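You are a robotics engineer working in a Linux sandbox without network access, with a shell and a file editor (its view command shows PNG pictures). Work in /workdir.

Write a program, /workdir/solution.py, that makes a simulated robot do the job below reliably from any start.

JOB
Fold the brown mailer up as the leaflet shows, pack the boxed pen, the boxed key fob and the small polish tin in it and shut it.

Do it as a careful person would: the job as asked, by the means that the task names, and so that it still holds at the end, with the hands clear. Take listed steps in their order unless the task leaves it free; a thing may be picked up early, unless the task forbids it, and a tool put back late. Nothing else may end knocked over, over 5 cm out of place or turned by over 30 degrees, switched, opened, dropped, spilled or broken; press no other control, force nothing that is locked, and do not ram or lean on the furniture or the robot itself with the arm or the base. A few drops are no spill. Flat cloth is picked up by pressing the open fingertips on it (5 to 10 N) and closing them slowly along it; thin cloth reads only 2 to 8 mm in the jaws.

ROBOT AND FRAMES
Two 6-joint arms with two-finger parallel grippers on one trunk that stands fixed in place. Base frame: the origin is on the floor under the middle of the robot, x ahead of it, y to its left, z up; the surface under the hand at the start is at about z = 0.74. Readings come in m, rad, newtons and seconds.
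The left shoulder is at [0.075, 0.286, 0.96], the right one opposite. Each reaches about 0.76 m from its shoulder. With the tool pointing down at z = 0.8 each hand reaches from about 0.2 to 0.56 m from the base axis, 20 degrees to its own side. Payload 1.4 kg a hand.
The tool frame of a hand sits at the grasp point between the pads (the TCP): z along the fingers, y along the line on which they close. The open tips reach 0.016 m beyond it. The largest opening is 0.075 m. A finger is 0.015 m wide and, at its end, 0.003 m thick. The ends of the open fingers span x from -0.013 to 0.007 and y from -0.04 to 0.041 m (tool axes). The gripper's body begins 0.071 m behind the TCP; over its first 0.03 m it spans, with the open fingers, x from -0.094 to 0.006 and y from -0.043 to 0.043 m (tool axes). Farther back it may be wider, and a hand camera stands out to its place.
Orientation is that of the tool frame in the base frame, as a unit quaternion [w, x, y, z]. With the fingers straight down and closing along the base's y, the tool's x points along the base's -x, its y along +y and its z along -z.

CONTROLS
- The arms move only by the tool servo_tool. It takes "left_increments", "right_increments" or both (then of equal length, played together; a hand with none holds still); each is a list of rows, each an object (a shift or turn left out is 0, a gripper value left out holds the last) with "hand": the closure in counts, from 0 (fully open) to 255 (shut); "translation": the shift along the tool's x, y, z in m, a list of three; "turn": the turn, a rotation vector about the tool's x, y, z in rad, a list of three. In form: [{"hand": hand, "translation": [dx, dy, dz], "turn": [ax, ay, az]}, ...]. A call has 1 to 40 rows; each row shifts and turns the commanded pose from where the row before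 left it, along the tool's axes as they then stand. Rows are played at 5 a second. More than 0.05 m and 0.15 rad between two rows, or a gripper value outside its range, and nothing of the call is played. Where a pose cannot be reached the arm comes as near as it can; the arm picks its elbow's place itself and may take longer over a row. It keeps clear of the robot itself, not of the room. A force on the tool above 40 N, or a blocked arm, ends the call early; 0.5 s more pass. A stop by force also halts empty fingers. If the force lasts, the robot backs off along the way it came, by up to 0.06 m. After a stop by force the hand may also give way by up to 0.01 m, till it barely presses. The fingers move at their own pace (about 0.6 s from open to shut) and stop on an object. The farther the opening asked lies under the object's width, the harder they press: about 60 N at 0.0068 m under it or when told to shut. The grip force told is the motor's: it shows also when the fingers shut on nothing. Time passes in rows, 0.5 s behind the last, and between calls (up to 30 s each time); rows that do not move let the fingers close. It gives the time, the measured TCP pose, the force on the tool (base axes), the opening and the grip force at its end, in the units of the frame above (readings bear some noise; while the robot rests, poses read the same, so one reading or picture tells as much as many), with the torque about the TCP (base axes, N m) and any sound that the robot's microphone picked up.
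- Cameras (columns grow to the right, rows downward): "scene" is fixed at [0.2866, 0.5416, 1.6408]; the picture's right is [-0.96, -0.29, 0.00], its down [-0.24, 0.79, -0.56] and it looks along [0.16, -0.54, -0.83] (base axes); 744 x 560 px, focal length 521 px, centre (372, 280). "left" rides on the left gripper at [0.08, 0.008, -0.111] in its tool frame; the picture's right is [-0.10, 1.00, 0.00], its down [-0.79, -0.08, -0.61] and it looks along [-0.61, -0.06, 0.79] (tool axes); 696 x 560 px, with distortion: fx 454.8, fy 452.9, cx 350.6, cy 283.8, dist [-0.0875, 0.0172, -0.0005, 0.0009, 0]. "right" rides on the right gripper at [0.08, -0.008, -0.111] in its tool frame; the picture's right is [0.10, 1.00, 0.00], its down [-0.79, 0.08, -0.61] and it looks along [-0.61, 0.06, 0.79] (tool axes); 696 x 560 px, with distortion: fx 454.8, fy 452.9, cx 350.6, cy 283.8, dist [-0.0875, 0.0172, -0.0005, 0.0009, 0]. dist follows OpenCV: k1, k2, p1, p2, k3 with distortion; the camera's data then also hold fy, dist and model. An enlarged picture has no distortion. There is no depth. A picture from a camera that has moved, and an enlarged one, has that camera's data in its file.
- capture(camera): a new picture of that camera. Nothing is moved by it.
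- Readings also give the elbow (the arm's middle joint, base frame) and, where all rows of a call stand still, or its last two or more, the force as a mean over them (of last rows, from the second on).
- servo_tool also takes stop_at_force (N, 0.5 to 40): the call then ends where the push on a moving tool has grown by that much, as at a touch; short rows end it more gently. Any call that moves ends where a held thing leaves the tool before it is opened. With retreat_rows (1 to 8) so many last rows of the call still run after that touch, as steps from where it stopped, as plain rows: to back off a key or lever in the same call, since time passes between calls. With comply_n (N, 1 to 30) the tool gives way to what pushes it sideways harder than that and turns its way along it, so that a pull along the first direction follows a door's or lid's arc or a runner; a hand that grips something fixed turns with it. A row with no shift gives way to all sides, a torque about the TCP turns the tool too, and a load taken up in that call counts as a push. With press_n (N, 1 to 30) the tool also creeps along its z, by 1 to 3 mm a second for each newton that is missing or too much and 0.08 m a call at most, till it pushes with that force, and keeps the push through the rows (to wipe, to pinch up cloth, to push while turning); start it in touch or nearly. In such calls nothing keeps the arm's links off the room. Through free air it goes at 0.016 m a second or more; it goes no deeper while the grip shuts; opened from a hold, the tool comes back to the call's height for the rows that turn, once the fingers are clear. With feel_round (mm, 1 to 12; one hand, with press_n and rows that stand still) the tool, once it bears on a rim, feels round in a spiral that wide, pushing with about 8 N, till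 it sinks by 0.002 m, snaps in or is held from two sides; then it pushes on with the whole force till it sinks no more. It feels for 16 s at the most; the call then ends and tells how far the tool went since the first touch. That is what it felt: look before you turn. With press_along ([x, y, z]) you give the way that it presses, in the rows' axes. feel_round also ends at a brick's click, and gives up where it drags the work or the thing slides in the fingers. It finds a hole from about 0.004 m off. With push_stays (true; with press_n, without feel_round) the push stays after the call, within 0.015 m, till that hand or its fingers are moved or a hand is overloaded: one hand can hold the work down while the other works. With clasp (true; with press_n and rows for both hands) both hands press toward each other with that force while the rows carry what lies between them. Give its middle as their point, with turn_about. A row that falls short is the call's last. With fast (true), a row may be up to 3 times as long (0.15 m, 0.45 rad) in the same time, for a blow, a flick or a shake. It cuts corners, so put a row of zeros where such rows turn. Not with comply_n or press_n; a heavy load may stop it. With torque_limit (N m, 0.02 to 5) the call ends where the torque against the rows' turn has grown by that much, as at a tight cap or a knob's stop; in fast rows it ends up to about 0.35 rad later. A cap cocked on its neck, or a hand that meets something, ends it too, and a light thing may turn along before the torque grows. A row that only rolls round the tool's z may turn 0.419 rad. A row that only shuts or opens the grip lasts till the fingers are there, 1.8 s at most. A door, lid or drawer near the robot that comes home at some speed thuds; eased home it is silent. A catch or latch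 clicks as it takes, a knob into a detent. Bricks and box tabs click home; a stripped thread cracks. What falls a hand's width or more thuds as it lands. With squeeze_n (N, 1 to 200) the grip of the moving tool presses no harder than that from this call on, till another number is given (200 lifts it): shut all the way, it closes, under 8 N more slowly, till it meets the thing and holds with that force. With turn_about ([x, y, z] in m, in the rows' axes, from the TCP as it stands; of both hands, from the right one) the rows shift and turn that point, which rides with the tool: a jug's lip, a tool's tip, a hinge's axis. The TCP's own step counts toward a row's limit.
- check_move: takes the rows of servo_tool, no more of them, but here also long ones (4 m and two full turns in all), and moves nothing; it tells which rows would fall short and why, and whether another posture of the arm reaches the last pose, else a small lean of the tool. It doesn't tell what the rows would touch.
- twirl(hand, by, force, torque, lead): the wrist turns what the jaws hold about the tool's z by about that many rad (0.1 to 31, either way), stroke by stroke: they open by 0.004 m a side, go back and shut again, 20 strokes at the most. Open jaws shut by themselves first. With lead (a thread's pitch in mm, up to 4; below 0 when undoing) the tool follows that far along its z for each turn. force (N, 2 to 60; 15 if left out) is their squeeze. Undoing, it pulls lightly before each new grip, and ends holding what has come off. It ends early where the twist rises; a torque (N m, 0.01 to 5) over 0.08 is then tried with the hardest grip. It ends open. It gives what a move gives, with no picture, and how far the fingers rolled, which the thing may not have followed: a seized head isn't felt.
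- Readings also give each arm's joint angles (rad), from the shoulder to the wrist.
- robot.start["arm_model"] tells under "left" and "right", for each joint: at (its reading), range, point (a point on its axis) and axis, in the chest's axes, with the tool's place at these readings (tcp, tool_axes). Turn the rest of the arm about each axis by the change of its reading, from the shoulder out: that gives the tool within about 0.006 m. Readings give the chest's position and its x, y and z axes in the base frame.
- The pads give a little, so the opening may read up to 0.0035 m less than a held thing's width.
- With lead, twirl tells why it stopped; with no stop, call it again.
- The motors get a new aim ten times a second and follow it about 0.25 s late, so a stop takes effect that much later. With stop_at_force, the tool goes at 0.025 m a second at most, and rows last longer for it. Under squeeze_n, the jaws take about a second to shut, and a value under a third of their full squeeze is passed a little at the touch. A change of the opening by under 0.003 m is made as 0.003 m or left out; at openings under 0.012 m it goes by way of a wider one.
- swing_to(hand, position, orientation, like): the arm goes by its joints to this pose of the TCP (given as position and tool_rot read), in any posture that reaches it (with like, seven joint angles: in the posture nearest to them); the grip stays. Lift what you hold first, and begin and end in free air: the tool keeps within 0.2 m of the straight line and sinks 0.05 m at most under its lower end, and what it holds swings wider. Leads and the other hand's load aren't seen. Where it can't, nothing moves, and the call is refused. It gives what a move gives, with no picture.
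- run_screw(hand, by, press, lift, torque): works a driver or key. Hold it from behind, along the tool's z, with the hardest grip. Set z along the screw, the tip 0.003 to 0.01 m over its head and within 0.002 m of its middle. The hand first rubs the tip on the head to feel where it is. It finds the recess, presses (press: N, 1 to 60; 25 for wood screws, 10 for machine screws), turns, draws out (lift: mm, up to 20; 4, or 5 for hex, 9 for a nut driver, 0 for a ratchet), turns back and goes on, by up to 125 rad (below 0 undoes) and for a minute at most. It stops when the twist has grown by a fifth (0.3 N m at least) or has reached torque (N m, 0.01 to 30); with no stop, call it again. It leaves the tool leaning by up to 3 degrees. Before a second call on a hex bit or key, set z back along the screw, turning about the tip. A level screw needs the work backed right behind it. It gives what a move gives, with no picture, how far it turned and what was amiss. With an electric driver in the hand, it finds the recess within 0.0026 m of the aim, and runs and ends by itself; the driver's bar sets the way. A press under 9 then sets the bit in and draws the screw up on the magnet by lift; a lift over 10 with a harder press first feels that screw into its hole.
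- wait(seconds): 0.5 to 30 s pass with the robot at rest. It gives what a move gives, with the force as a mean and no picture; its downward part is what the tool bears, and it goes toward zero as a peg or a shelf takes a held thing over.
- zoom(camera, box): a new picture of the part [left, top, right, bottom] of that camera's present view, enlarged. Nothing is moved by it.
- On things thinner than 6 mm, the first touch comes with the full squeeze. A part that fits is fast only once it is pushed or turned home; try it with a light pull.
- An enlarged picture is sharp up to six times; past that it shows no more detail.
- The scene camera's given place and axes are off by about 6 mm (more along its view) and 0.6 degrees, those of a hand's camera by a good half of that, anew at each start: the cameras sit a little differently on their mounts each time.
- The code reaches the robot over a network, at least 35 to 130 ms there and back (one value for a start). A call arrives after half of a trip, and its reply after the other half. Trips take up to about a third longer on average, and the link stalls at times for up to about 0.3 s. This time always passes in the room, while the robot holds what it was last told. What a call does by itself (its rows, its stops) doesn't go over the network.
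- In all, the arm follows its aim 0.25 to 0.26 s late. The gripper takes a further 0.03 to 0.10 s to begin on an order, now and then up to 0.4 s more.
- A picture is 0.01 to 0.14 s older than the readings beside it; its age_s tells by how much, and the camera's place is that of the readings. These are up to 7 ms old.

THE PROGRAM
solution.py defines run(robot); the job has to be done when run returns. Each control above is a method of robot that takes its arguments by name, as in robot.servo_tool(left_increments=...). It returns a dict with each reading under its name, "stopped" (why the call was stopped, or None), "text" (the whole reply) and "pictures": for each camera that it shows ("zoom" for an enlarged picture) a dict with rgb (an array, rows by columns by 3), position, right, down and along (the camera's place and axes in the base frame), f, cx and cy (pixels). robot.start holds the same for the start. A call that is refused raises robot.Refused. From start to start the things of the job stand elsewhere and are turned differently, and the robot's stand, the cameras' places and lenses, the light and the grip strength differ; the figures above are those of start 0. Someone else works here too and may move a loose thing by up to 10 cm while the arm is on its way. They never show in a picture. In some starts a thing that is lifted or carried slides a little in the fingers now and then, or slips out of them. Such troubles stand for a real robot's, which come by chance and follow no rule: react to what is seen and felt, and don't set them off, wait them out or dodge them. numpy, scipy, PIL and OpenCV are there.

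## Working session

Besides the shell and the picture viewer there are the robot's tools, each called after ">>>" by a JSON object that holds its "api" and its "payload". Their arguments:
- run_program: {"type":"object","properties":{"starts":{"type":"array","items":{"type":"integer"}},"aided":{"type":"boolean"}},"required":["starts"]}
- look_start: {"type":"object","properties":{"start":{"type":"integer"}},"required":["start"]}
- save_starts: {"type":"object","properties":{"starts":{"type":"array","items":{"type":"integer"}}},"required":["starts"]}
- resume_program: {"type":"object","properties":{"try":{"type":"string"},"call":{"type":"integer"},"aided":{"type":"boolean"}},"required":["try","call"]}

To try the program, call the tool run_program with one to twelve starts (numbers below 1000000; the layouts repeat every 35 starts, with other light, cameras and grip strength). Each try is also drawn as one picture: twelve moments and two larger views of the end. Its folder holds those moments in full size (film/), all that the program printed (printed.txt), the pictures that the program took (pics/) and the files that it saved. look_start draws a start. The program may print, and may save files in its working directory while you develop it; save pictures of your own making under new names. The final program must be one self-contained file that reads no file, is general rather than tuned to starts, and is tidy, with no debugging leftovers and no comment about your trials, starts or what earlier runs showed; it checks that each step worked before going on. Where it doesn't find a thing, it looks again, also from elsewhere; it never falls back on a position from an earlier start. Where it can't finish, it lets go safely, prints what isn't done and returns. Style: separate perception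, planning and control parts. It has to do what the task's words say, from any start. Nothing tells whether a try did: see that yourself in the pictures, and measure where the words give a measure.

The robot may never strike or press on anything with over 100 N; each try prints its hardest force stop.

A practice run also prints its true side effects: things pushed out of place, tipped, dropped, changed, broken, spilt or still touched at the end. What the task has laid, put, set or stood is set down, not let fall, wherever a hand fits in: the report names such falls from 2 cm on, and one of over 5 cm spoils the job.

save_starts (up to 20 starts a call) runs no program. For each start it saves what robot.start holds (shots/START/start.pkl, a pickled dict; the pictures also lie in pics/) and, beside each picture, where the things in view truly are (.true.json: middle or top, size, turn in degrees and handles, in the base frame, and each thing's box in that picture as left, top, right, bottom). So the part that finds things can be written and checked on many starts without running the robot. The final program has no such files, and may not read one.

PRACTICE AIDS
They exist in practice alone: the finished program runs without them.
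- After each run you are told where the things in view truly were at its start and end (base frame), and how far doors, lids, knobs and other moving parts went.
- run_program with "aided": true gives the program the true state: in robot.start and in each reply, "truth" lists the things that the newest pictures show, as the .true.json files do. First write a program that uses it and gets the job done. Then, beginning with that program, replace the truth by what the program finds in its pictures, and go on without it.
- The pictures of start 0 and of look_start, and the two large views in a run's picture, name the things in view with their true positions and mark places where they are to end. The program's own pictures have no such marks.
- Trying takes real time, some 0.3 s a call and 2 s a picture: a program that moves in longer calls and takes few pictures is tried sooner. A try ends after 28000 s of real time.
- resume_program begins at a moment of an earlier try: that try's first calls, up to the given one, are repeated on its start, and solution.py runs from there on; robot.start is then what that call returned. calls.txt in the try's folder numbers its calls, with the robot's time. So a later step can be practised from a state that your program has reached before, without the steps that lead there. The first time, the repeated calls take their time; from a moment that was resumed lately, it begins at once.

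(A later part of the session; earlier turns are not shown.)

```bash
cd /workdir; wc -l src/*.py dev/*.py; cat snap.sh; cat src/job.py
```

```text
    80 src/box.py
   223 src/ctl.py
   228 src/geo.py
   604 src/job.py
   853 src/moves.py
   279 src/plan.py
   457 src/see.py
    51 dev/dry.py
     4 dev/ed.py
    48 dev/ev.py
    18 dev/ev2.py
    50 dev/exp1.py
    20 dev/exp2.py
    36 dev/feas.py
    66 dev/kin.py
   114 dev/lab.py
    30 dev/layouts.py
    61 dev/model.py
     9 dev/mont.py
    10 dev/top.py
     8 dev/tr.py
   121 dev/vis.py
  3370 total
#!/bin/bash
# usage: snap.sh 'body of run'
d=/workdir/snap/$(date +%d%H%M%S); mkdir -p $d; cp -r /workdir/src /workdir/dev $d/
printf "import sys; sys.path.insert(0,'$d/dev')\nfrom lab import *\n@quiet\ndef run(robot):\n%s\n" "$1" > /workdir/solution.py; python3 -c "import sys;sys.path.insert(0,'/workdir');import solution" && echo ok $d
from ctl import *
# ======================================================================================================================
# Control: finding out where things are
# ======================================================================================================================


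def fit_chain(chain, mount, sightings):
    """Set the joint offsets and base pose that best explain where the camera was; returns each sighting's misfit."""
    spread = np.repeat([0.015, 0.05, 0.012, 0.008], 3)
    joints, cameras, weights = map(np.array, zip(*sightings))

    def misfit(values):
        chain.offset = values[:6] * spread[:6]
        chain.base = shift(chain.points[0]) @ twist(values[6:] * spread[6:]) @ shift(-chain.points[0])
        errors = inv(cameras) @ chain.tool(joints) @ mount
        errors = np.c_[errors[:, :3, 3], rotvec(errors[:, :3, :3])]
        return np.r_[values, (weights @ errors[..., None]).ravel()]

    values = least_squares(misfit, np.zeros(12), loss='soft_l1', f_scale=2, max_nfev=30).x
    return np.linalg.norm(misfit(values)[12:].reshape(-1, 6), axis=1)


def fit_arm(chain, mount, views, postures, place):
    """Fit an arm's chain to views of the flat blank at that place; returns whether that succeeded."""
    for _ in range(3):
        sightings = []
        for view, joints in zip(views, postures):
            view.pose = chain.tool(joints) @ mount
            if (information := fit_camera(view, place, (0.012, 0.08))) is not None:
                spread = np.linalg.inv(information + np.eye(6)) + np.diag(np.repeat([0.0007, 0.002], 3) ** 2)
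                sightings.append((joints, view.pose, np.linalg.cholesky(np.linalg.inv(spread)).T))
        fitting = sum(fit_chain(chain, mount, sightings) < 7) if sightings else 0
        print('  CAL', len(sightings), fitting, chain.offset / DEG)
        if fitting == len(views):
            break
    return fitting > 3


class Watcher:
    """Takes pictures from good places and keeps the world up to date with them."""
    errors = {'scene': (0.0004, 0.0006), 'left': (0.002, 0.006), 'right': (0.002, 0.006)}

    def __init__(self, robot):
        self.world = World()
        self.body = Body(robot, self.world)
        self.arms, self.scene = self.body.arms, View(robot.start['pictures']['scene'])
        self.tints, self.scene_fix, self.seen = {}, np.eye(4), dict(FLAT)

    def park(self, hand):
        self.body.travel(hand, PARKED[hand])

    def picture(self, camera, points=None):
        """A view with the best known pose of its camera; the scene's is enlarged to show the points."""
        if camera == 'scene' and points is not None:
            view = self.body.zoom(camera, self.scene.box_round(apply(inv(self.scene_fix), points)))
        else:
            view = self.body.look(camera)
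        view.pose = self.scene_fix @ view.pose if camera == 'scene' else self.arms[camera].camera
        view.arms = [arm_spheres(arm.chain, arm.joints, arm.width) for arm in self.arms.values()]
        return view.prepare(self.tints[camera]) if camera in self.tints else view

    def go_to_lookouts(self, targets, elsewhere=False, steepest=60):
        """Take both hands to where their cameras see the points given for each."""
        eyes, others, tools = [self.scene.pose[:3, 3]], None, {}
        for hand in HANDS:
            arm = self.arms[hand]
            shunned = [arm.camera[:3, 3]] * elsewhere
            tools[hand] = plan_lookout(arm, self.world, targets[hand], steepest, eyes, shunned, others)
            eyes.append((tools[hand] @ arm.mount)[:3, 3])
            others = arm_spheres(arm.chain, arm.chain.solve(tools[hand])[0], OPEN)
        left = self.arms['left']
        free = apart(arm_spheres(left.chain, left.chain.solve(tools['left'])[0], OPEN), self.arms['right'].spheres()) > 0.04
        for hand in HANDS if free else HANDS[::-1]:
            with suppress(Trouble):
                self.body.travel(hand, tools[hand], OPEN)

    def rim(self):
        return apply(self.world.place, rim_of(self.world.folds, 0.07))

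    def locate_blank(self):
        """Find the flat blank, and with it the scene camera's true pose over the table."""
        world, view = self.world, self.scene
        for attempt in range(4):
            world.place = find_blank(view)
            world.things['leaflet'] = backdrop(world)
            self.go_to_lookouts(dict.fromkeys(HANDS, self.rim()), attempt > 0)
            if attempt % 2:
                for hand in HANDS:
                    self.park(hand)
            view = self.picture('scene')
            place = find_blank(view)
            self.tints['scene'] = np.median(view.tints(place), 0)
            near = self.picture('scene', outline_of(world.but(place)))
            told = near.pose
            if fit_camera(near, place, (0.008, 0.012)) is not None:
                world.place = told @ inv(near.pose) @ place
                world.place = on_table(*world.place[:2, 3], heading(world.place))
                self.scene_fix = world.place @ inv(place) @ near.pose @ inv(told)
                world.things['leaflet'], world.table_edge = backdrop(world), outline_of(world)[:, 0].min()
                return
        raise Trouble('could not find the flat mailer')

    def calibrate(self, hand):
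        """Find out how the arm differs from its model by looking at the flat blank from several postures."""
        arm, place, views, postures = self.arms[hand], self.world.place, [], []
        if hand == HANDS[0]:
            self.park(OTHER[hand])
        for tool in plan_sightings(hand, self.world, arm.mount, self.arms[OTHER[hand]].spheres()):
            with suppress(Trouble):
                self.body.travel(hand, tool, OPEN)
                views.append(self.picture(hand))
                postures.append(arm.joints)
                self.record('calibrate', hand)
        if len(views) < 4:
            return False
        arm.mount = find_mount(views, hand)
        self.tints[hand] = np.median(np.concatenate([view.tints(place) for view in views]), 0)
        fitted = fit_arm(arm.chain, arm.mount, [view.prepare(self.tints[hand]) for view in views], postures, place)
        arm.goal = arm.tool
        self.park(hand)
        return fitted

    def begin(self):
        """Find everything and calibrate the arms; again if the blank was moved meanwhile."""
        self.locate_blank()
        for _ in range(3):
            before = self.world.place
            fitted = all([self.calibrate(hand) for hand in HANDS])
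            self.observe(['scene'])
            if fitted and displacement(before, self.world.place) < 0.004:
                self.world.folds = dict(FLAT)
                return self.find_items()
        raise Trouble('could not calibrate the arms')

    def observe(self, cameras=('scene',) + HANDS):
        """Measure where the mailer is and how far each crease is folded."""
        world = self.world
        guesses = [state_of(world)] + [state_of(world.but(folds=self.seen))] * (world.folds != self.seen)
        for attempt in range(3):
            self.go_to_lookouts(dict.fromkeys(HANDS, self.rim()), attempt > 0)
            views = [self.picture(camera, None if attempt else self.rim()) for camera in cameras]
            fit = Fit(views, [self.errors[camera] for camera in cameras], guesses)
            state = fit.solve()
            self.record('look', *cameras, fit=fit, state=state)
            if fit.share > 0.78 - 0.08 * attempt and fit.found > 50 * len(views):
                world.things, world.place = world.moved(frames_of(state)[0]).things, frames_of(state)[0]
                world.folds.update(zip(HINGES, state[4:]))
                self.seen = dict(world.folds)
                return
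        raise Trouble('could not make out the mailer in the pictures')

    def find_items(self):
        """Find the items, wherever they lie, and their board."""
        world, missing = self.world, list(ITEMS)
        box, board = world.place[:2, 3], world.things['board'].frame[:2, 3] if 'board' in world.things else (0.38, -0.12)
        for attempt, spots in enumerate([(box, board), (box, board), ((0.45, 0.42), box), ((0.3, 0.2), (0.5, -0.05))]):
            self.go_to_lookouts({hand: cells_round(spot, (0.07, 0.11), 0.05).reshape(-1, 3) for hand, spot in zip(HANDS, spots)},
                                attempt == 1, 30)
            views = [self.picture(camera) for camera in ('scene',) + HANDS]
            self.record('items', 'scene', *HANDS)
            for name in missing[:]:
                if (frame := find_thing(views, world, name)) is not None:
                    world.things[name] = slab_of(name, frame)
                    missing.remove(name)
                self.note('FOUND %s %.2f' % (name, world.last_score))
            if not missing and 'board' not in world.things:
                board = np.mean([world.things[name].frame[:2, 3] for name in ITEMS], 0)
                if (frame := find_thing(views, world, 'board', board, (0.2, 0.2))) is not None:
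                    world.things['board'] = slab_of('board', frame)
            if not missing and 'board' in world.things:
                return
        raise Trouble(f'could not find the {" and the ".join(missing or ["board"])}')

    def confirm(self, hand):
        """Make sure that the mailer was not moved while the arm was on its way."""
        state, cameras = state_of(self.world), ('scene', hand)
        fit = Fit([self.picture(camera, self.rim()) for camera in cameras], [self.errors[camera] for camera in cameras], [state])
        found = fit.refine(state, (12, 7, 4, 3), np.r_[5, 5, 2, 2, np.full(len(HINGES), 3)])
        self.record('confirm', *cameras, fit=fit, state=found)
        if fit.share < 0.6 or displacement(self.world.place, frames_of(found)[0]) > 0.007:
            raise Trouble('the mailer is not where it was')

    def spot_item(self, hand, name):
        """Look at an item from close by; returns the motion from where it was thought to be."""
        before = self.world.things[name].frame
        views = [self.picture(camera, cells_round(before[:2, 3], (0.16, 0.16), 0.15).reshape(-1, 3)) for camera in ('scene', hand)]
        frame = find_thing(views, self.world, name, before[:2, 3], (0.2, 0.2))
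        self.record('item', 'scene', hand)
        if frame is None:
            raise Trouble(f'the {name} is not where it was')
        if frame[:3, 0] @ before[:3, 0] < 0:
            frame = frame @ pose(rot(Z, np.pi))
        self.world.things[name] = slab_of(name, frame)
        self.note('spotted %s %.2f %s' % (name, self.world.last_score, np.array(gap(frame, before)) * [1e3, 57]))
        if np.any(np.greater(gap(frame, before), (0.015, 0.2))):
            raise Trouble(f'the {name} has moved')
        return frame @ inv(before)


# ======================================================================================================================
# Control: the moves
# ======================================================================================================================

class Worker(Watcher):
    """Carries out planned moves."""
    cargo = None

    def approach(self, move, tool, width=None):
        """Go to the start of a move, after parking the other arm if it is in the way."""
        other = OTHER[move.hand]
        if apart(move.swept(), self.arms[other].spheres()).min() < 0.015:
            self.park(other)
        self.body.travel(move.hand, tool, move.width if width is None else width)

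    def hold(self, holder, force=HOLDING):
        """Take hold of the mailer; that sets it level if it was tipped."""
        place = holder.worlds[0].place
        raised = max(apply(self.world.place, holder.spot)[2] - apply(place, holder.spot)[2], 0)
        self.approach(holder, shift(Z * raised) @ holder.clear(place))
        self.confirm(holder.hand)
        (self.clamp if isinstance(holder, Clamp) else self.press)(holder, place, force, raised)
        self.world.place = place

    def press(self, press, place, force, raised):
        """Press the mailer on the table, where it may be raised so far."""
        body, hand = self.body, press.hand
        body.go(hand, press.at(place, raised + 0.006))
        body.settle(hand, 0.003, 1)
        body.go(hand, press.at(place, -0.001), step=0.003)
        body.bear(hand, -Z * force)

    def clamp(self, clamp, place, force, raised):
        body, hand = self.body, clamp.hand
        body.settle(hand, 0.003, 1)
        body.go(hand, clamp.at(place, 0.02 + raised), clamp.at(place))
        body.settle(hand, 0.002, 1)
        body.pinch(hand, clamp.squeeze)
        self.note('clamped %.4f' % self.arms[hand].width, clamp)
        if self.arms[hand].width > 0.016:
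            raise Trouble(f'the {hand} fingers did not get round the wall')
        body.bear(hand, -Z * force / 2)

    def let_go(self, holder):
        body, hand, place = self.body, holder.hand, self.world.place
        body.bear(hand, np.zeros(3))
        if isinstance(holder, Clamp):
            body.grip(hand, holder.width, squeeze_n=200)
        body.go(hand, holder.at(place, 0.02 if isinstance(holder, Clamp) else 0.009), holder.clear(place))

    def drag(self, goal, *holders):
        """Slide the mailer over the table, pulling harder as long as the fingers trail."""
        start, paths, pulls, ways = levelled(self.world).place, {}, {}, {}
        for holder in holders:
            self.hold(holder, 6)
            arm = self.arms[holder.hand]
            paths[arm] = [holder.at(place, -0.001) for place in places_between(start, goal, int(displacement(start, goal) / 0.007) + 4)]
            ways[arm] = unit(paths[arm][-1][:3, 3] - paths[arm][0][:3, 3])
            pulls[arm] = arm.load - 0.4 * arm.load[2] * ways[arm]
        for _ in range(4):
            self.body.send({arm.hand: arm.aims(path, [pulls[arm]] * len(path)) for arm, path in paths.items()})
            lags = {arm: max(-arm.error() @ way, 0) for arm, way in ways.items()}
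            for holder in holders:
                self.note('dragged', holder)
            if max(lags.values()) < 0.004:
                break
            for arm, way in ways.items():
                paths[arm], pulls[arm] = [arm.goal] * 2, pulls[arm] + way * min(0.5 * lags[arm] / arm.give(way), 1.2)
< truncated lines 296-329 >
...tage[-1], move, trim)
            if isinstance(move, Hook) and error @ move.inward(stage[-1]) > 0.012 or np.linalg.norm(error) > 0.028:
                return stage[-1]
            missing = -(error @ ahead) / arm.give(ahead)
            move.stiffer = np.clip(move.stiffer + 0.7 * missing / move.resistance(stage[-1]), move.softest, 2.2)
            if isinstance(move, Push):
                trim = np.clip(trim - 0.7 * (error - ahead * (error @ ahead)), -0.008, 0.008)
        if move.end > 100:
            self.body.settle(move.hand, 0.003, 2)
            self.note('settled', move, trim)
        return move.end

    def withdraw(self, move, peak):
        """Let the panel spring back, and take the finger away."""
        shares, rest = np.linspace(0, 1, 9)[1:], move.relaxed(peak)
        self.body.follow(move.hand, [move.at(move.relaxed(peak, share)) for share in shares],
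                         [move.push(peak) * (1 - share) ** 2 for share in shares])
        self.body.go(move.hand, move.at(rest, 0.016), move.clear(rest))
        self.world.folds = rest.folds
        self.note('off', move)

    def start(self, move, holder):
        self.hold(holder)
        self.body.travel(move.hand, move.clear(move.world), move.width)

    def fold(self, move, holder):
        self.start(move, holder)
        self.engage(move)
        self.withdraw(move, self.sweep(move))
        self.let_go(holder)

    def prop(self, rock, prop, holder):
        """Give the front wall a first bend, so that a finger can get behind it."""
        body, world, level = self.body, self.world, rock.world.place
        self.approach(rock, rock.clear(rock.world))
        self.confirm(rock.hand)
        self.engage(rock)
        self.sweep(rock)
        world.place = prop.lifted.place
        body.travel(prop.hand, prop.clear(prop.world), prop.width)
        body.go(prop.hand, prop.at(prop.world, 0.015), prop.at(prop.world))
        body.settle(prop.hand)
        self.note('under', prop)
        self.withdraw(rock, rock.end)
        world.place = rocked(rock.world, 10).place
        body.travel(holder.hand, shift(Z * 0.015) @ holder.clear(level), holder.width)
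        self.press(holder, level, HOLDING, 0.015)
        world.place = level
        body.bear(prop.hand, prop.push(prop.start))
        self.withdraw(prop, self.sweep(prop))
        self.let_go(holder)

    def roll(self, move, holder):
        """Roll an inner wall over the ears and pinch the double wall."""
        body, hand, arm = self.body, move.hand, self.arms[move.hand]
        self.start(move, holder)
        self.engage(move)
        if self.sweep(move) != move.end:
            raise Trouble(f'the {hand} inner wall is stuck')
        body.go(hand, move.astride(0.004), step=0.005)
        body.grip(hand, 0.032)
        body.settle(hand, 0.002)
        self.world.folds = move.finished().folds
        for _ in range(12):
            body.pinch(hand, 60, 12)
            self.note('pinch %.4f' % arm.width, move)
            if arm.width < 0.01:
                break
        else:
            raise Trouble(f'the {hand} inner wall does not go down')
        self.lock(move)
        body.grip(hand, 0.05, squeeze_n=200)
        body.go(hand, shift(Z * 0.075) @ move.astride())
        self.let_go(holder)

    def lock(self, move):
        """Press the pinched double wall down until its tabs click into the floor."""
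        body, hand, arm = self.body, move.hand, self.arms[move.hand]
        clicks, arm.contact, outward = body.clicks, HEEL, 3 * SIGN[hand] * self.world.place[:3, 1]
        body.bear(hand, outward)
        body.grip(hand, 0.013)
        body.go(hand, move.astride(-0.002), step=0.003, force=outward)
        for force in LOCKING:
            if body.clicks == clicks or force < LOCKING[-1]:
                body.bear(hand, outward + move.thrust * force)
                self.note('press %d %.4f' % (force, arm.width), move)
        body.bear(hand, np.zeros(3))
        arm.contact = Z * TIP

    def fold_wing(self, move, holder):
        body, hand = self.body, move.hand
        self.start(move, holder)
        self.engage(move)
        reached = self.sweep(move)
        if reached == move.end:
            path, widths = move.squeezing()
            body.follow(hand, path, width=widths)
            body.pinch(hand, 20)
            self.note('squeezed %.4f' % self.arms[hand].width, move)
            body.follow(hand, path[::-1], width=widths[::-1], squeeze_n=200)
        self.withdraw(move, reached)
        self.let_go(holder)

    def fold_flap(self, move, holder):
        body, hand, rest = self.body, move.hand, move.relaxed(move.end)
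        self.start(move, holder)
        body.settle(hand, 0.003, 1)
        body.go(hand, move.at(move.world))
        body.pinch(hand, 25)
        self.note('grasp %.4f' % self.arms[hand].width, move)
        angles = np.linspace(move.start, move.end, 24)
        body.follow(hand, [move.at(move.loaded(angle)) for angle in angles], [move.push(angle) for angle in angles])
        self.note('bent', move)
        body.follow(hand, [move.at(move.relaxed(move.end, share)) for share in np.linspace(0, 1, 9)[1:]])
        body.grip(hand, move.width, squeeze_n=200)
        body.go(hand, move.clear(rest))
        self.world.folds = rest.folds
        self.let_go(holder)

    def take(self, move):
        body, hand = self.body, move.hand
        self.approach(move, move.above())
        body.settle(hand, 0.002, 2)
        move.tools = self.spot_item(hand, move.name) @ move.tools
        body.go(hand, move.above(0.012))
        body.settle(hand, 0.002, 2)
        body.go(hand, move.tools, step=0.004)
        body.settle(hand, 0.002, 1)
        body.pinch(hand, 10, 9)
        self.note('grasp %.4f' % self.arms[hand].width, move)
        if abs(self.arms[hand].width - ITEMS[move.name][0]) > 0.007:
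            raise Trouble(f'the fingers missed the {move.name}')
        self.cargo = move
        del self.world.things[move.name]
        body.go(hand, move.above(), shift(Z * 0.03) @ move.above())

    def put(self, move):
        body, hand = self.body, move.hand
        if apart(move.swept(), self.arms[OTHER[hand]].spheres()).min() < 0.015:
            self.park(OTHER[hand])
        body.travel(hand, move.at(0.095), cargo=move.cargo())
        self.confirm(hand)
        for height in (0.06, 0.02, 0):
            body.go(hand, move.at(height), step=0.006)
            body.settle(hand, 0.002, 2)
            self.note('down %.4f' % self.arms[hand].width, move)
        body.grip(hand, move.width, squeeze_n=200)
        self.cargo, put = None, inv(self.world.place) @ move.put
        self.world.things[move.name] = slab_of(move.name, self.world.place @ pose(rot(Z, heading(put)), [*put[:2, 3], CARD]))
        body.go(hand, move.at(0.03), move.at(0.095))

    def pack(self, take, put):
        self.take(take)
        self.put(put)

    def lead(self, move, first, last):
        """Take lid and flap from one state to the next."""
        states = np.linspace(first, last, 7)[1:]
        tools, widths = zip(*(move.at(*state) for state in states))
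        forces = np.outer(np.interp(states[:, 1], (60, 115), (0, 1)), 1.5 * self.world.place[:3, 0] - 3 * Z) - Z
        self.body.follow(move.hand, list(tools), forces, widths)
        self.body.settle(move.hand, 0.003, 2 if last[1] > 90 else 1)
        self.world.folds = move.state(*last[:2]).folds
        self.note('stage %.4f %s' % (self.arms[move.hand].width, last[:2]), move)

    def shut(self, move):
        body, hand, states = self.body, move.hand, move.states()
        self.approach(move, move.clear(), OPEN)
        self.confirm(hand)
        body.settle(hand, 0.003, 1)
        body.go(hand, move.at(*states[0])[0])
        for first, last in zip(states, states[1:]):
            self.lead(move, first, last)
        for angle in (73, 87):
            body.go(hand, move.pressing(angle, move.rear), step=0.002, force=-7 * Z, width=OPEN)
            self.note('down', move)
        body.bear(hand, np.zeros(3))
        body.go(hand, shift(Z * 0.025) @ move.pressing(78, move.rear), shift(Z * 0.025) @ move.pressing(78, 0.04))
        body.go(hand, move.pressing(90, 0.04), step=0.004)
        for force in (6, 12):
            body.bear(hand, -force * Z)
            self.note('press', move)
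        body.bear(hand, np.zeros(3))
        body.go(hand, shift(Z * 0.03) @ move.pressing(90, 0.04), move.away())
        self.world.folds = move.state(90, 90).folds

    def break_off(self):
        """After trouble, take the loads off, put back what is carried, and draw both hands out."""
        self.world.place = levelled(self.world).place
        for hand, arm in sorted(self.arms.items(), key=lambda each: -each[1].load[2]):
            with suppress(Trouble):
                self.body.bear(hand, np.zeros(3))
                arm.contact = Z * TIP
                arm.relax()
                if self.cargo and self.cargo.hand == hand:
                    self.body.travel(hand, self.cargo.above())
                    self.body.go(hand, self.cargo.tools, step=0.005)
                if self.world.clearance(arm.spheres()) < 0.015 or self.cargo:
                    width = min(arm.width + 0.025, OPEN) if arm.width > 0.0015 else 0
                    self.body.grip(hand, width, squeeze_n=200)
                    self.body.go(hand, shift(Z * 0.06) @ arm.goal @ shift(-Z * 0.03))
        self.cargo = None


# ======================================================================================================================
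# The job
# ======================================================================================================================

class Step:
    """A goal with its test, its planner, its action, and the x, y and yaw of the mailer at which the arms reach best.

    Its needs are steps that are seen to before each try. A step that is not vital is given up without complaint."""

    def __init__(self, goal, done, plan, act, favourite=(0.41, 0.17, 8), tries=4, good=0.3, needs=(), vital=True):
        self.goal, self.done, self.plan, self.act, self.favourite = goal, done, plan, act, favourite
        self.tries, self.good, self.needs, self.vital = tries, good, needs, vital


def folded(least, *names):
    return lambda world: sum(world.folds[name] for name in names) >= least


class Job(Worker):
    def wall_step(self, wall, least, peak, **options):
        plan = plan_back_wall if wall == 'back wall' else plan_front_wall
        return Step(f'fold up the {wall}', folded(least, wall), partial(plan, peak=peak), self.fold, **options)

    def upright(self, wall, least):
        return self.wall_step(wall, least, 91, tries=2, vital=False)

    def steps(self):
        """The steps of the leaflet, with the packing before the last."""
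        back, front, sides = 'back wall', 'front wall', HANDS[::-1]
        yield self.wall_step(back, 25, 90, favourite=(0.37, 0.18, 25), tries=8)
        yield Step('lift the front wall', folded(7.5, front), plan_rocking, self.prop, tries=5, good=0.95)
        yield self.wall_step(back, 67, 154)
        yield self.wall_step(front, 70, 154, tries=6)
        for side in sides:
            for wall in (back, front):
                ear = f'{side} {wall.split()[0]} ear'
                yield Step(f'fold in the {ear}', folded(66, ear), partial(plan_ear, ear, peak=154), self.fold,
                           needs=[self.upright(wall, 62)])
        for side in sides:
            yield Step(f'fold up the {side} wall', folded(42, *carried(f'{side} outer wall')), partial(plan_side_wall, side),
                       self.fold, (0.42, 0.17, 0), 8, needs=[self.upright(back, 62), self.upright(front, 62)])
        reclining = Step('bend the lid back', lambda world: world.folds['lid'] < 3, plan_reclining, self.fold, tries=2, vital=False)
        for side, needs in zip(sides, ([self.upright(back, 75)], [reclining])):
            yield Step(f'roll the {side} inner wall over', partial(is_locked, side), partial(plan_roll, side), self.roll,
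                       (0.435, 0.17, 3), good=0.5, needs=needs)
        for side, yaw in zip(sides, (0, 18)):
            yield Step(f'fold the {side} lid wing', folded(82, f'{side} lid wing'), partial(plan_wing, side), self.fold_wing,
                       (0.405, 0.17, yaw))
        yield Step('fold the tuck flap', folded(45, 'tuck flap'), plan_flap, self.fold_flap, (0.4, 0.17, 15))
        for name in ITEMS:
            yield Step(f'pack the {name}', lambda world, name=name: name in world.packed(), partial(plan_packing, name),
                       self.pack, (0.37, 0.14, 5), 6, good=0.15)
        yield Step('shut the lid', folded(86, 'lid'), plan_shutting, self.shut, (0.38, 0.16, 10), good=0.5)

    def better_place(self, step, world, score):
        """A place at which the step goes better than with that score, and the holds for sliding the mailer there."""
        found = None
        for count, place in enumerate(islice(places_near(world, step.favourite), 40)):
            if found and (score >= step.good or count > 10):
                break
            there = step.plan(world.moved(place))[0]
            self.note('  place %s %.2f' % (np.r_[place[:2, 3] * 100, heading(place) / DEG], there))
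            if there > score + 0.1 and (holders := plan_drag(world, place)[1:]):
                score, found = there, (place, *holders)
        return found

    def achieve(self, step):
        """Work towards a goal until the pictures show that it is met."""
        tries, drags, mishaps = 0, 0, []
        while not step.done(self.world):
            if tries == step.tries or len(mishaps) > 6:
                if step.vital:
                    raise Trouble(f'could not {step.goal}' + ''.join(f'; {mishap}' for mishap in mishaps[-1:]))
                return
            for need in step.needs:
                self.achieve(need)
            world = levelled(self.world)
            world.attempt = tries + len(mishaps)
            score, *moves = step.plan(world)
            self.tell(step.goal, score, *moves)
            wanting = score < step.good and drags < 2 * step.vital or not moves and drags < 5
            drag = self.better_place(step, world, score) if wanting else None
            try:
                if drag:
                    drags += 1
                    self.tell('drag', 0, *drag[1:])
                    self.drag(*drag)
                elif moves:
                    tries += 1
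                    step.act(*moves)
                else:
                    tries += 1
                    raise Trouble('the arms find no way')
            except Trouble as mishap:
                self.note('TROUBLE %s' % mishap)
                mishaps.append(mishap)
                self.break_off()
            self.observe()
            if step.act == self.pack:
                self.find_items()
```

```bash
cd /workdir; sed -n 243,290p src/job.py; cat src/ctl.py src/box.py
```

```text
    def let_go(self, holder):
        body, hand, place = self.body, holder.hand, self.world.place
        body.bear(hand, np.zeros(3))
        if isinstance(holder, Clamp):
            body.grip(hand, holder.width, squeeze_n=200)
        body.go(hand, holder.at(place, 0.02 if isinstance(holder, Clamp) else 0.009), holder.clear(place))

    def drag(self, goal, *holders):
        """Slide the mailer over the table, pulling harder as long as the fingers trail."""
        start, paths, pulls, ways = levelled(self.world).place, {}, {}, {}
        for holder in holders:
            self.hold(holder, 6)
            arm = self.arms[holder.hand]
            paths[arm] = [holder.at(place, -0.001) for place in places_between(start, goal, int(displacement(start, goal) / 0.007) + 4)]
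            ways[arm] = unit(paths[arm][-1][:3, 3] - paths[arm][0][:3, 3])
            pulls[arm] = arm.load - 0.4 * arm.load[2] * ways[arm]
        for _ in range(4):
            self.body.send({arm.hand: arm.aims(path, [pulls[arm]] * len(path)) for arm, path in paths.items()})
            lags = {arm: max(-arm.error() @ way, 0) for arm, way in ways.items()}
            for holder in holders:
                self.note('dragged', holder)
            if max(lags.values()) < 0.004:
                break
            for arm, way in ways.items():
                paths[arm], pulls[arm] = [arm.goal] * 2, pulls[arm] + way * min(0.5 * lags[arm] / arm.give(way), 1.2)
        self.world.things, self.world.place = self.world.moved(goal).things, goal
        for holder in holders:
            self.let_go(holder)

    def engage(self, move):
        """Bring the finger from its clear pose to the panel."""
        body, hand = self.body, move.hand
        near, there = move.at(move.world, 0.015), move.at(move.world)
        if move.on_table:
            body.go(hand, shift(Z * 0.005) @ near)
            body.settle(hand)
            body.go(hand, shift(-Z * 0.002) @ near, step=0.003)
            body.bear(hand, -2 * Z)
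            body.go(hand, shift(-Z * 0.002) @ there, step=0.003, force=-2 * Z)
            body.bear(hand, 7 * move.inward(move.start) - 2 * Z)
            body.bear(hand, move.push(move.start) - Z)
        else:
            body.go(hand, near)
            body.settle(hand, 0.002, 2)
            body.go(hand, there, step=0.004)
            body.bear(hand, move.push(move.start))
        self.note('in', move)

from moves import *
from see import *
# ======================================================================================================================
# Control of the arms
# ======================================================================================================================

LINK_MASSES = ((1, 0.9, 0.08, 1.09), (2, 0.8, 0.2, 1.27), (3, 0.47, 0.38, 1.3), (4, 0.4, 0.42, 1.284),
               (5, 0.7, 0.48, 1.28))
PLAY = np.array([0.15, 0.11, 0.05, 0.04, 0.13, 0.14]) * DEG
DROOP = np.array([0, 0.003, 0.003, 0, 0, 0])


class Arm:
    """Turns true tool poses into commands for soft joints with friction, and readings into true tool poses."""
    contact = Z * TIP

    def __init__(self, hand, chain, reply):
        self.hand, self.chain, self.nominal = hand, chain, Chain(hand)
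        self.mount, self.load, self.opening = camera_mount(hand), np.zeros(3), OPEN
        self.lead, self.slack = np.zeros(6), np.zeros(6)
        self.motors = np.delete(reply[f'{hand}_joint angles'], 2)
        self.read(reply)
        self.command, self.goal = self.reading, self.tool

    def read(self, reply):
        w, x, y, z = reply[f'{self.hand}_tool_rot']
        self.reading = pose(Rotation.from_quat([x, y, z, w]).as_matrix(), reply[f'{self.hand}_position'])
        self.width = reply[f'{self.hand}_width']
        motors = np.delete(reply[f'{self.hand}_joint angles'], 2)
        tool, weights = self.nominal.tool(motors), np.repeat([4, 0.8], 3)
        error = np.r_[self.reading[:3, 3] - tool[:3, 3], rotvec(self.reading[:3, :3] @ tool[:3, :3].T)]
        jacobian = self.nominal.jacobian(motors) * weights[:, None]
        motors = motors + np.linalg.solve(jacobian.T @ jacobian + np.eye(6), jacobian.T @ (error * weights))
        moved = motors - self.motors
        self.slack = np.clip(self.slack + np.where(np.abs(moved) > 0.0015, moved / PLAY, 0), -1, 1)
        self.motors = motors

    def relax(self):
        """Take the present pose for the goal, with no load."""
        self.load, self.lead = np.zeros(3), np.zeros(6)
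        self.goal = self.tool

    def weight(self, joints):
        """Torque of the arm's own weight on each joint."""
        links, (points, directions) = self.nominal.links(joints), self.nominal.joint_lines(joints)
        torque = np.zeros(6)
        for k, mass, x, z in LINK_MASSES:
            levers = apply(links[k], [x, 0.3 * self.chain.sign, z]) - points[:k + 1]
            torque[:k + 1] -= 9.81 * mass * np.cross(directions[:k + 1], levers)[:, 2]
        return torque

    def friction(self, joints):
        """How far each joint's aim has to lead it before it moves."""
        return np.array([7, 2.3 * abs(self.weight(joints)[1]), 19, 14, 15, 15]) * 1e-3

    def effort(self, force, joints=None):
        return self.chain.effort(self.motors if joints is None else joints, force, self.contact)

    @property
    def joints(self):
        return self.motors + FLEX * (self.weight(self.motors) - self.effort(self.load)) - PLAY * self.slack

    @property
    def tool(self):
        return self.chain.tool(self.joints)

    @property
    def camera(self):
        return self.tool @ self.mount

    def error(self):
        """How far the fingertips are from their goal."""
        return apply(self.tool, Z * TIP) - apply(self.goal, Z * TIP)

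    def spheres(self):
        return arm_spheres(self.chain, self.chain.solve(self.goal)[0], self.opening)

    def aims(self, path, forces):
        """Aims for the motors that take the tool along the path while it pushes with the forces."""
        aims, previous = [], self.chain.solve(self.goal)[0]
        for joints, force in zip(self.chain.solve(np.array(path))[0], forces):
            self.lead, previous = np.clip(self.lead + (joints - previous) / 0.002, -1, 1), joints
            aims.append(joints + self.lead * (self.friction(joints) + PLAY) - FLEX * self.weight(joints) - DROOP
                        + self.effort(force, joints) * (1 / GAINS + FLEX))
        self.goal, self.load = path[-1], np.array(forces[-1], float)
        return aims

    def felt(self):
        """The force with which the fingertips push, from how far the moving joints trail their aims."""
        friction = self.friction(self.motors)
        trailing = self.nominal.solve(self.command)[0] + DROOP - self.motors - self.slack * friction
        yielding = self.effort(np.eye(3)) / GAINS[:, None]
        return np.linalg.lstsq(yielding / friction[:, None], trailing / friction, rcond=None)[0]

    def give(self, direction):
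        """How far the fingertips yield along the direction for each newton."""
        return self.effort(direction) ** 2 @ (1 / GAINS + FLEX)

    def nudge(self):
        """An aim that takes each joint the rest of its way to the goal."""
        aim, friction = self.nominal.solve(self.command)[0], self.friction(self.motors)
        error = self.chain.solve(self.goal)[0] - self.joints
        way, off = np.sign(error), np.abs(error) > np.repeat([0.0015, 0.004], 3)
        still = self.motors + self.effort(self.load) / GAINS
        self.lead = np.where(off, way, self.lead)
        return np.where(off, still + way * np.maximum((aim - still) * way, 0.85 * friction) + 0.8 * error, aim)


class Body:
    """Both arms and the cameras."""

    def __init__(self, robot, world):
        self.robot, self.world = robot, world
        self.arms = {hand: Arm(hand, world.chains[hand], robot.start) for hand in HANDS}
        self.clicks = 0

    def call(self, name, **arguments):
        try:
            return getattr(self.robot, name)(**arguments)
        except self.robot.Refused as refusal:
            raise Trouble(f'{name} was refused: {refusal}') from refusal

    def drive(self, name, **arguments):
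        reply = self.call(name, **arguments)
        for arm in self.arms.values():
            arm.read(reply)
        self.clicks += str(reply.get('heard', '')).count('click')
        return reply

    def send(self, aims, widths=(), again=True, **options):
        """Play lists of motor aims and of openings, all equally long, by hand."""
        widths, steps = dict(widths), {hand: [] for hand in aims}
        previous = {hand: self.arms[hand].nominal.solve(self.arms[hand].command)[0] for hand in aims}
        for k in range(len(next(iter(aims.values())))):
            aim = {hand: np.clip(aims[hand][k], LOWEST + 0.005, HIGHEST - 0.005) for hand in aims}
            for parts in range(1, 40):
                tools = {hand: self.arms[hand].nominal.tool(np.linspace(previous[hand], aim[hand], parts + 1))
                         for hand in aims}
                if all(np.all(np.less(gap(*pair), (0.048, 0.145))) for way in tools.values() for pair in zip(way, way[1:])):
                    break
            for hand in aims:
                steps[hand] += [(tool, widths[hand][k] if hand in widths else None) for tool in tools[hand][1:]]
            previous = aim
        for first in range(0, len(next(iter(steps.values()))), 40):
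            rows = {f'{hand}_increments': [self.row(self.arms[hand], *step) for step in steps[hand][first:first + 40]]
                    for hand in aims}
            reply = self.drive('servo_tool', **rows, **options)
            short = [f'{key}: {value}' for key, value in reply.items() if 'out of reach' in key]
            if reply['stopped'] or short:
                wanted = {hand: [self.arms[hand].nominal.solve(self.arms[hand].command)[0]] for hand in aims}
                near = all(gap(self.arms[hand].command, self.arms[hand].reading)[0] < 0.05 for hand in aims)
                affected = HANDS if reply['stopped'] else aims
                for hand in affected:
                    self.regain(hand)
                if again and near and not reply['stopped']:
                    self.send(wanted, again=False)
                    continue
                for hand in affected:
                    self.arms[hand].relax()
                raise Trouble(reply['stopped'] or short[0])

    @staticmethod
    def row(arm, tool, width):
        step, arm.command = untwist(inv(arm.command) @ tool), tool
        row = {'translation': step[:3].tolist(), 'turn': step[3:].tolist()}
        if width is not None:
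            row['hand'], arm.opening = int(round(255 * (1 - width / OPEN))), width
        return row

    def regain(self, hand):
        """After a call that ended early or fell short, make the commanded pose a known one again."""
        arm = self.arms[hand]
        arm.command = arm.reading
        x, y, z, w = Rotation.from_matrix(arm.command[:3, :3]).as_quat()
        with suppress(Trouble):
            self.drive('swing_to', hand=hand, position=arm.command[:3, 3].tolist(), orientation=[w, x, y, z])

    def follow(self, hand, path, force=(0, 0, 0), width=None, **options):
        """Move through the poses, one a row; force and width are one value or one for each pose."""
        aims = self.arms[hand].aims(path, np.broadcast_to(force, (len(path), 3)))
        self.send({hand: aims}, {} if width is None else {hand: np.broadcast_to(width, len(path))}, **options)

    def go(self, hand, *tools, step=0.01, **options):
        self.follow(hand, line(self.arms[hand].goal, tools, step), **options)

    def bear(self, hand, force):
        """Change the tool's push gradually."""
        arm = self.arms[hand]
        self.follow(hand, [arm.goal] * 3, np.linspace(arm.load, force, 4)[1:])

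    def grip(self, hand, width, **options):
        arm = self.arms[hand]
        self.follow(hand, [arm.goal] * 4, arm.load, width, **options)

    def pinch(self, hand, squeeze, rows=6):
        """Shut the fingers with that force."""
        arm = self.arms[hand]
        self.follow(hand, [arm.goal] * rows, arm.load, 0, squeeze_n=squeeze)
        arm.opening = arm.width

    def settle(self, hand, tolerance=0.0015, tries=3):
        arm = self.arms[hand]
        for _ in range(tries):
            if np.linalg.norm(arm.error()) > tolerance:
                self.send({hand: [arm.nudge()]})

    def travel(self, hand, tool, width=None, cargo=()):
        """Go to a pose through free air."""
        arm, others = self.arms[hand], self.arms[OTHER[hand]].spheres()
        start, goal = arm.chain.solve(np.array([arm.goal, tool]))[0]
        legs = route(self.world, hand, start, goal, max(width or 0, arm.opening), others, cargo)
        joints = np.concatenate([np.r_[leg[:-2:2], leg[-2:]] for leg in legs])
        self.follow(hand, list(arm.chain.tool(joints)), width=width)
        if gap(arm.tool, tool)[0] > 0.04:
            self.regain(hand)
            arm.relax()
            raise Trouble(f'the {hand} hand did not arrive')

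    def look(self, camera):
        return View(self.call('capture', camera=camera)['pictures'][camera])

    def zoom(self, camera, box):
        return View(self.call('zoom', camera=camera, box=[int(edge) for edge in box])['pictures']['zoom'])
from geo import *
# ======================================================================================================================
# Model of the mailer. Its frame lies under the middle of the floor panel: x towards the lid, y to the left.
# ======================================================================================================================

CARD = 0.003
HALF_DEPTH, HALF_WIDTH, HEIGHT = 0.0614, 0.1034, 0.0716


class Panel:
    """A panel as it lies in the flat blank, with the crease that joins it to its parent."""

    def __init__(self, parent, hinge, axis, outline):
        self.parent, self.hinge, self.axis = parent, np.r_[hinge, CARD / 2], axis
        outline = np.array(outline, float)
        following = np.roll(outline, -1, 0)
        area = np.sum(outline[:, 0] * following[:, 1] - outline[:, 1] * following[:, 0])
        self.outline = outline if area > 0 else outline[::-1]
        self.sides = ConvexHull(outline).equations
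        self.outward = np.cross(Z, axis)


def make_panels():
    def mirrored(half):
        return half + [(x, -y) for x, y in half[::-1]]

    notch = [(-0.1315 + 0.011 * np.sin(a), 0.011 * np.cos(a)) for a in (1.05, 0.52, 0)]
    corner = [(0.293 + 0.023 * np.sin(a), 0.0644 + 0.023 * np.cos(a)) for a in np.linspace(0, np.pi / 2, 5)]
    ear = [(0.0647, 0.0998), (0.0647, 0.153), (0.0683, 0.1568), (0.114, 0.1568), (0.1273, 0.1323), (0.13, 0.0998)]
    wing = [(0.135, 0.0924), (0.136, 0.1005), (0.14, 0.11), (0.147, 0.1205), (0.156, 0.1312), (0.183, 0.1535),
            (0.2223, 0.1535), (0.2443, 0.0924)]
    outer = [(-0.0625, 0.1034), (-0.0625, 0.1742), (0.0625, 0.1742), (0.0625, 0.1034)]
    top = [(-0.0585, 0.1742), (-0.0585, 0.181), (0.0585, 0.181), (0.0585, 0.1742)]
    inner = [(-0.0585, 0.181), (-0.0553, 0.249), (0.0553, 0.249), (0.0585, 0.181)]
    panels = {
        'floor': Panel(None, (0, 0), Y, mirrored([(-0.0614, 0.1034), (0.0614, 0.1034)])),
        'front wall': Panel('floor', (-0.0614, 0), Y,
                            mirrored(notch + [(-0.1315, 0.0998), (-0.0614, 0.0998)]) + [(-0.1205, 0)]),
        'back wall': Panel('floor', (0.0614, 0), -Y, mirrored([(0.0614, 0.0998), (0.1327, 0.0998)])),
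        'lid': Panel('back wall', (0.1327, 0), -Y, mirrored([(0.1327, 0.0924), (0.2513, 0.0924)])),
        'tuck flap': Panel('lid', (0.2513, 0), -Y, mirrored([(0.2513, 0.0874)] + corner))}
    for side in HANDS:
        for name, parent, outline in (('front ear', 'front wall', np.array(ear) * [-1, 1]),
                                      ('back ear', 'back wall', ear), ('lid wing', 'lid', wing),
                                      ('outer wall', 'floor', outer), ('wall top', f'{side} outer wall', top),
                                      ('inner wall', f'{side} wall top', inner)):
            outline = np.array(outline) * [1, SIGN[side]]
            panels[f'{side} {name}'] = Panel(parent, (0, outline[0, 1]), SIGN[side] * X, outline)
    return panels


PANELS = make_panels()
FLAT = {name: 0.0 for name in PANELS}


def panel_frames(folds):
    """How each panel has moved from the flat blank, for fold angles in degrees."""
    frames = {None: np.eye(4)}
    for name, panel in PANELS.items():
        frames[name] = frames[panel.parent] @ about(panel.hinge, panel.axis, folds[name] * DEG)
    del frames[None]
    return frames


def carried(name):
    """The panel and all that hang on it."""
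    return [name] + [each for child, panel in PANELS.items() if panel.parent == name for each in carried(child)]


ITEMS = {'pen': (0.034, 0.14), 'fob': (0.036, 0.07), 'tin': (0.048, 0.048)}
ITEM_HEIGHT, BOARD = 0.016, (0.13, 0.25, 0.018)


def outline_of_item(name, count=24):
    """Points round the bottom of an item; its length lies along y."""
    angles = np.arange(count) * 2 * np.pi / count
    points = np.c_[np.cos(angles), np.sin(angles), np.zeros(count)]
    if name != 'tin':
        points /= np.abs(points).max(1, keepdims=True)
    return points * np.r_[ITEMS[name], 0] / 2
```

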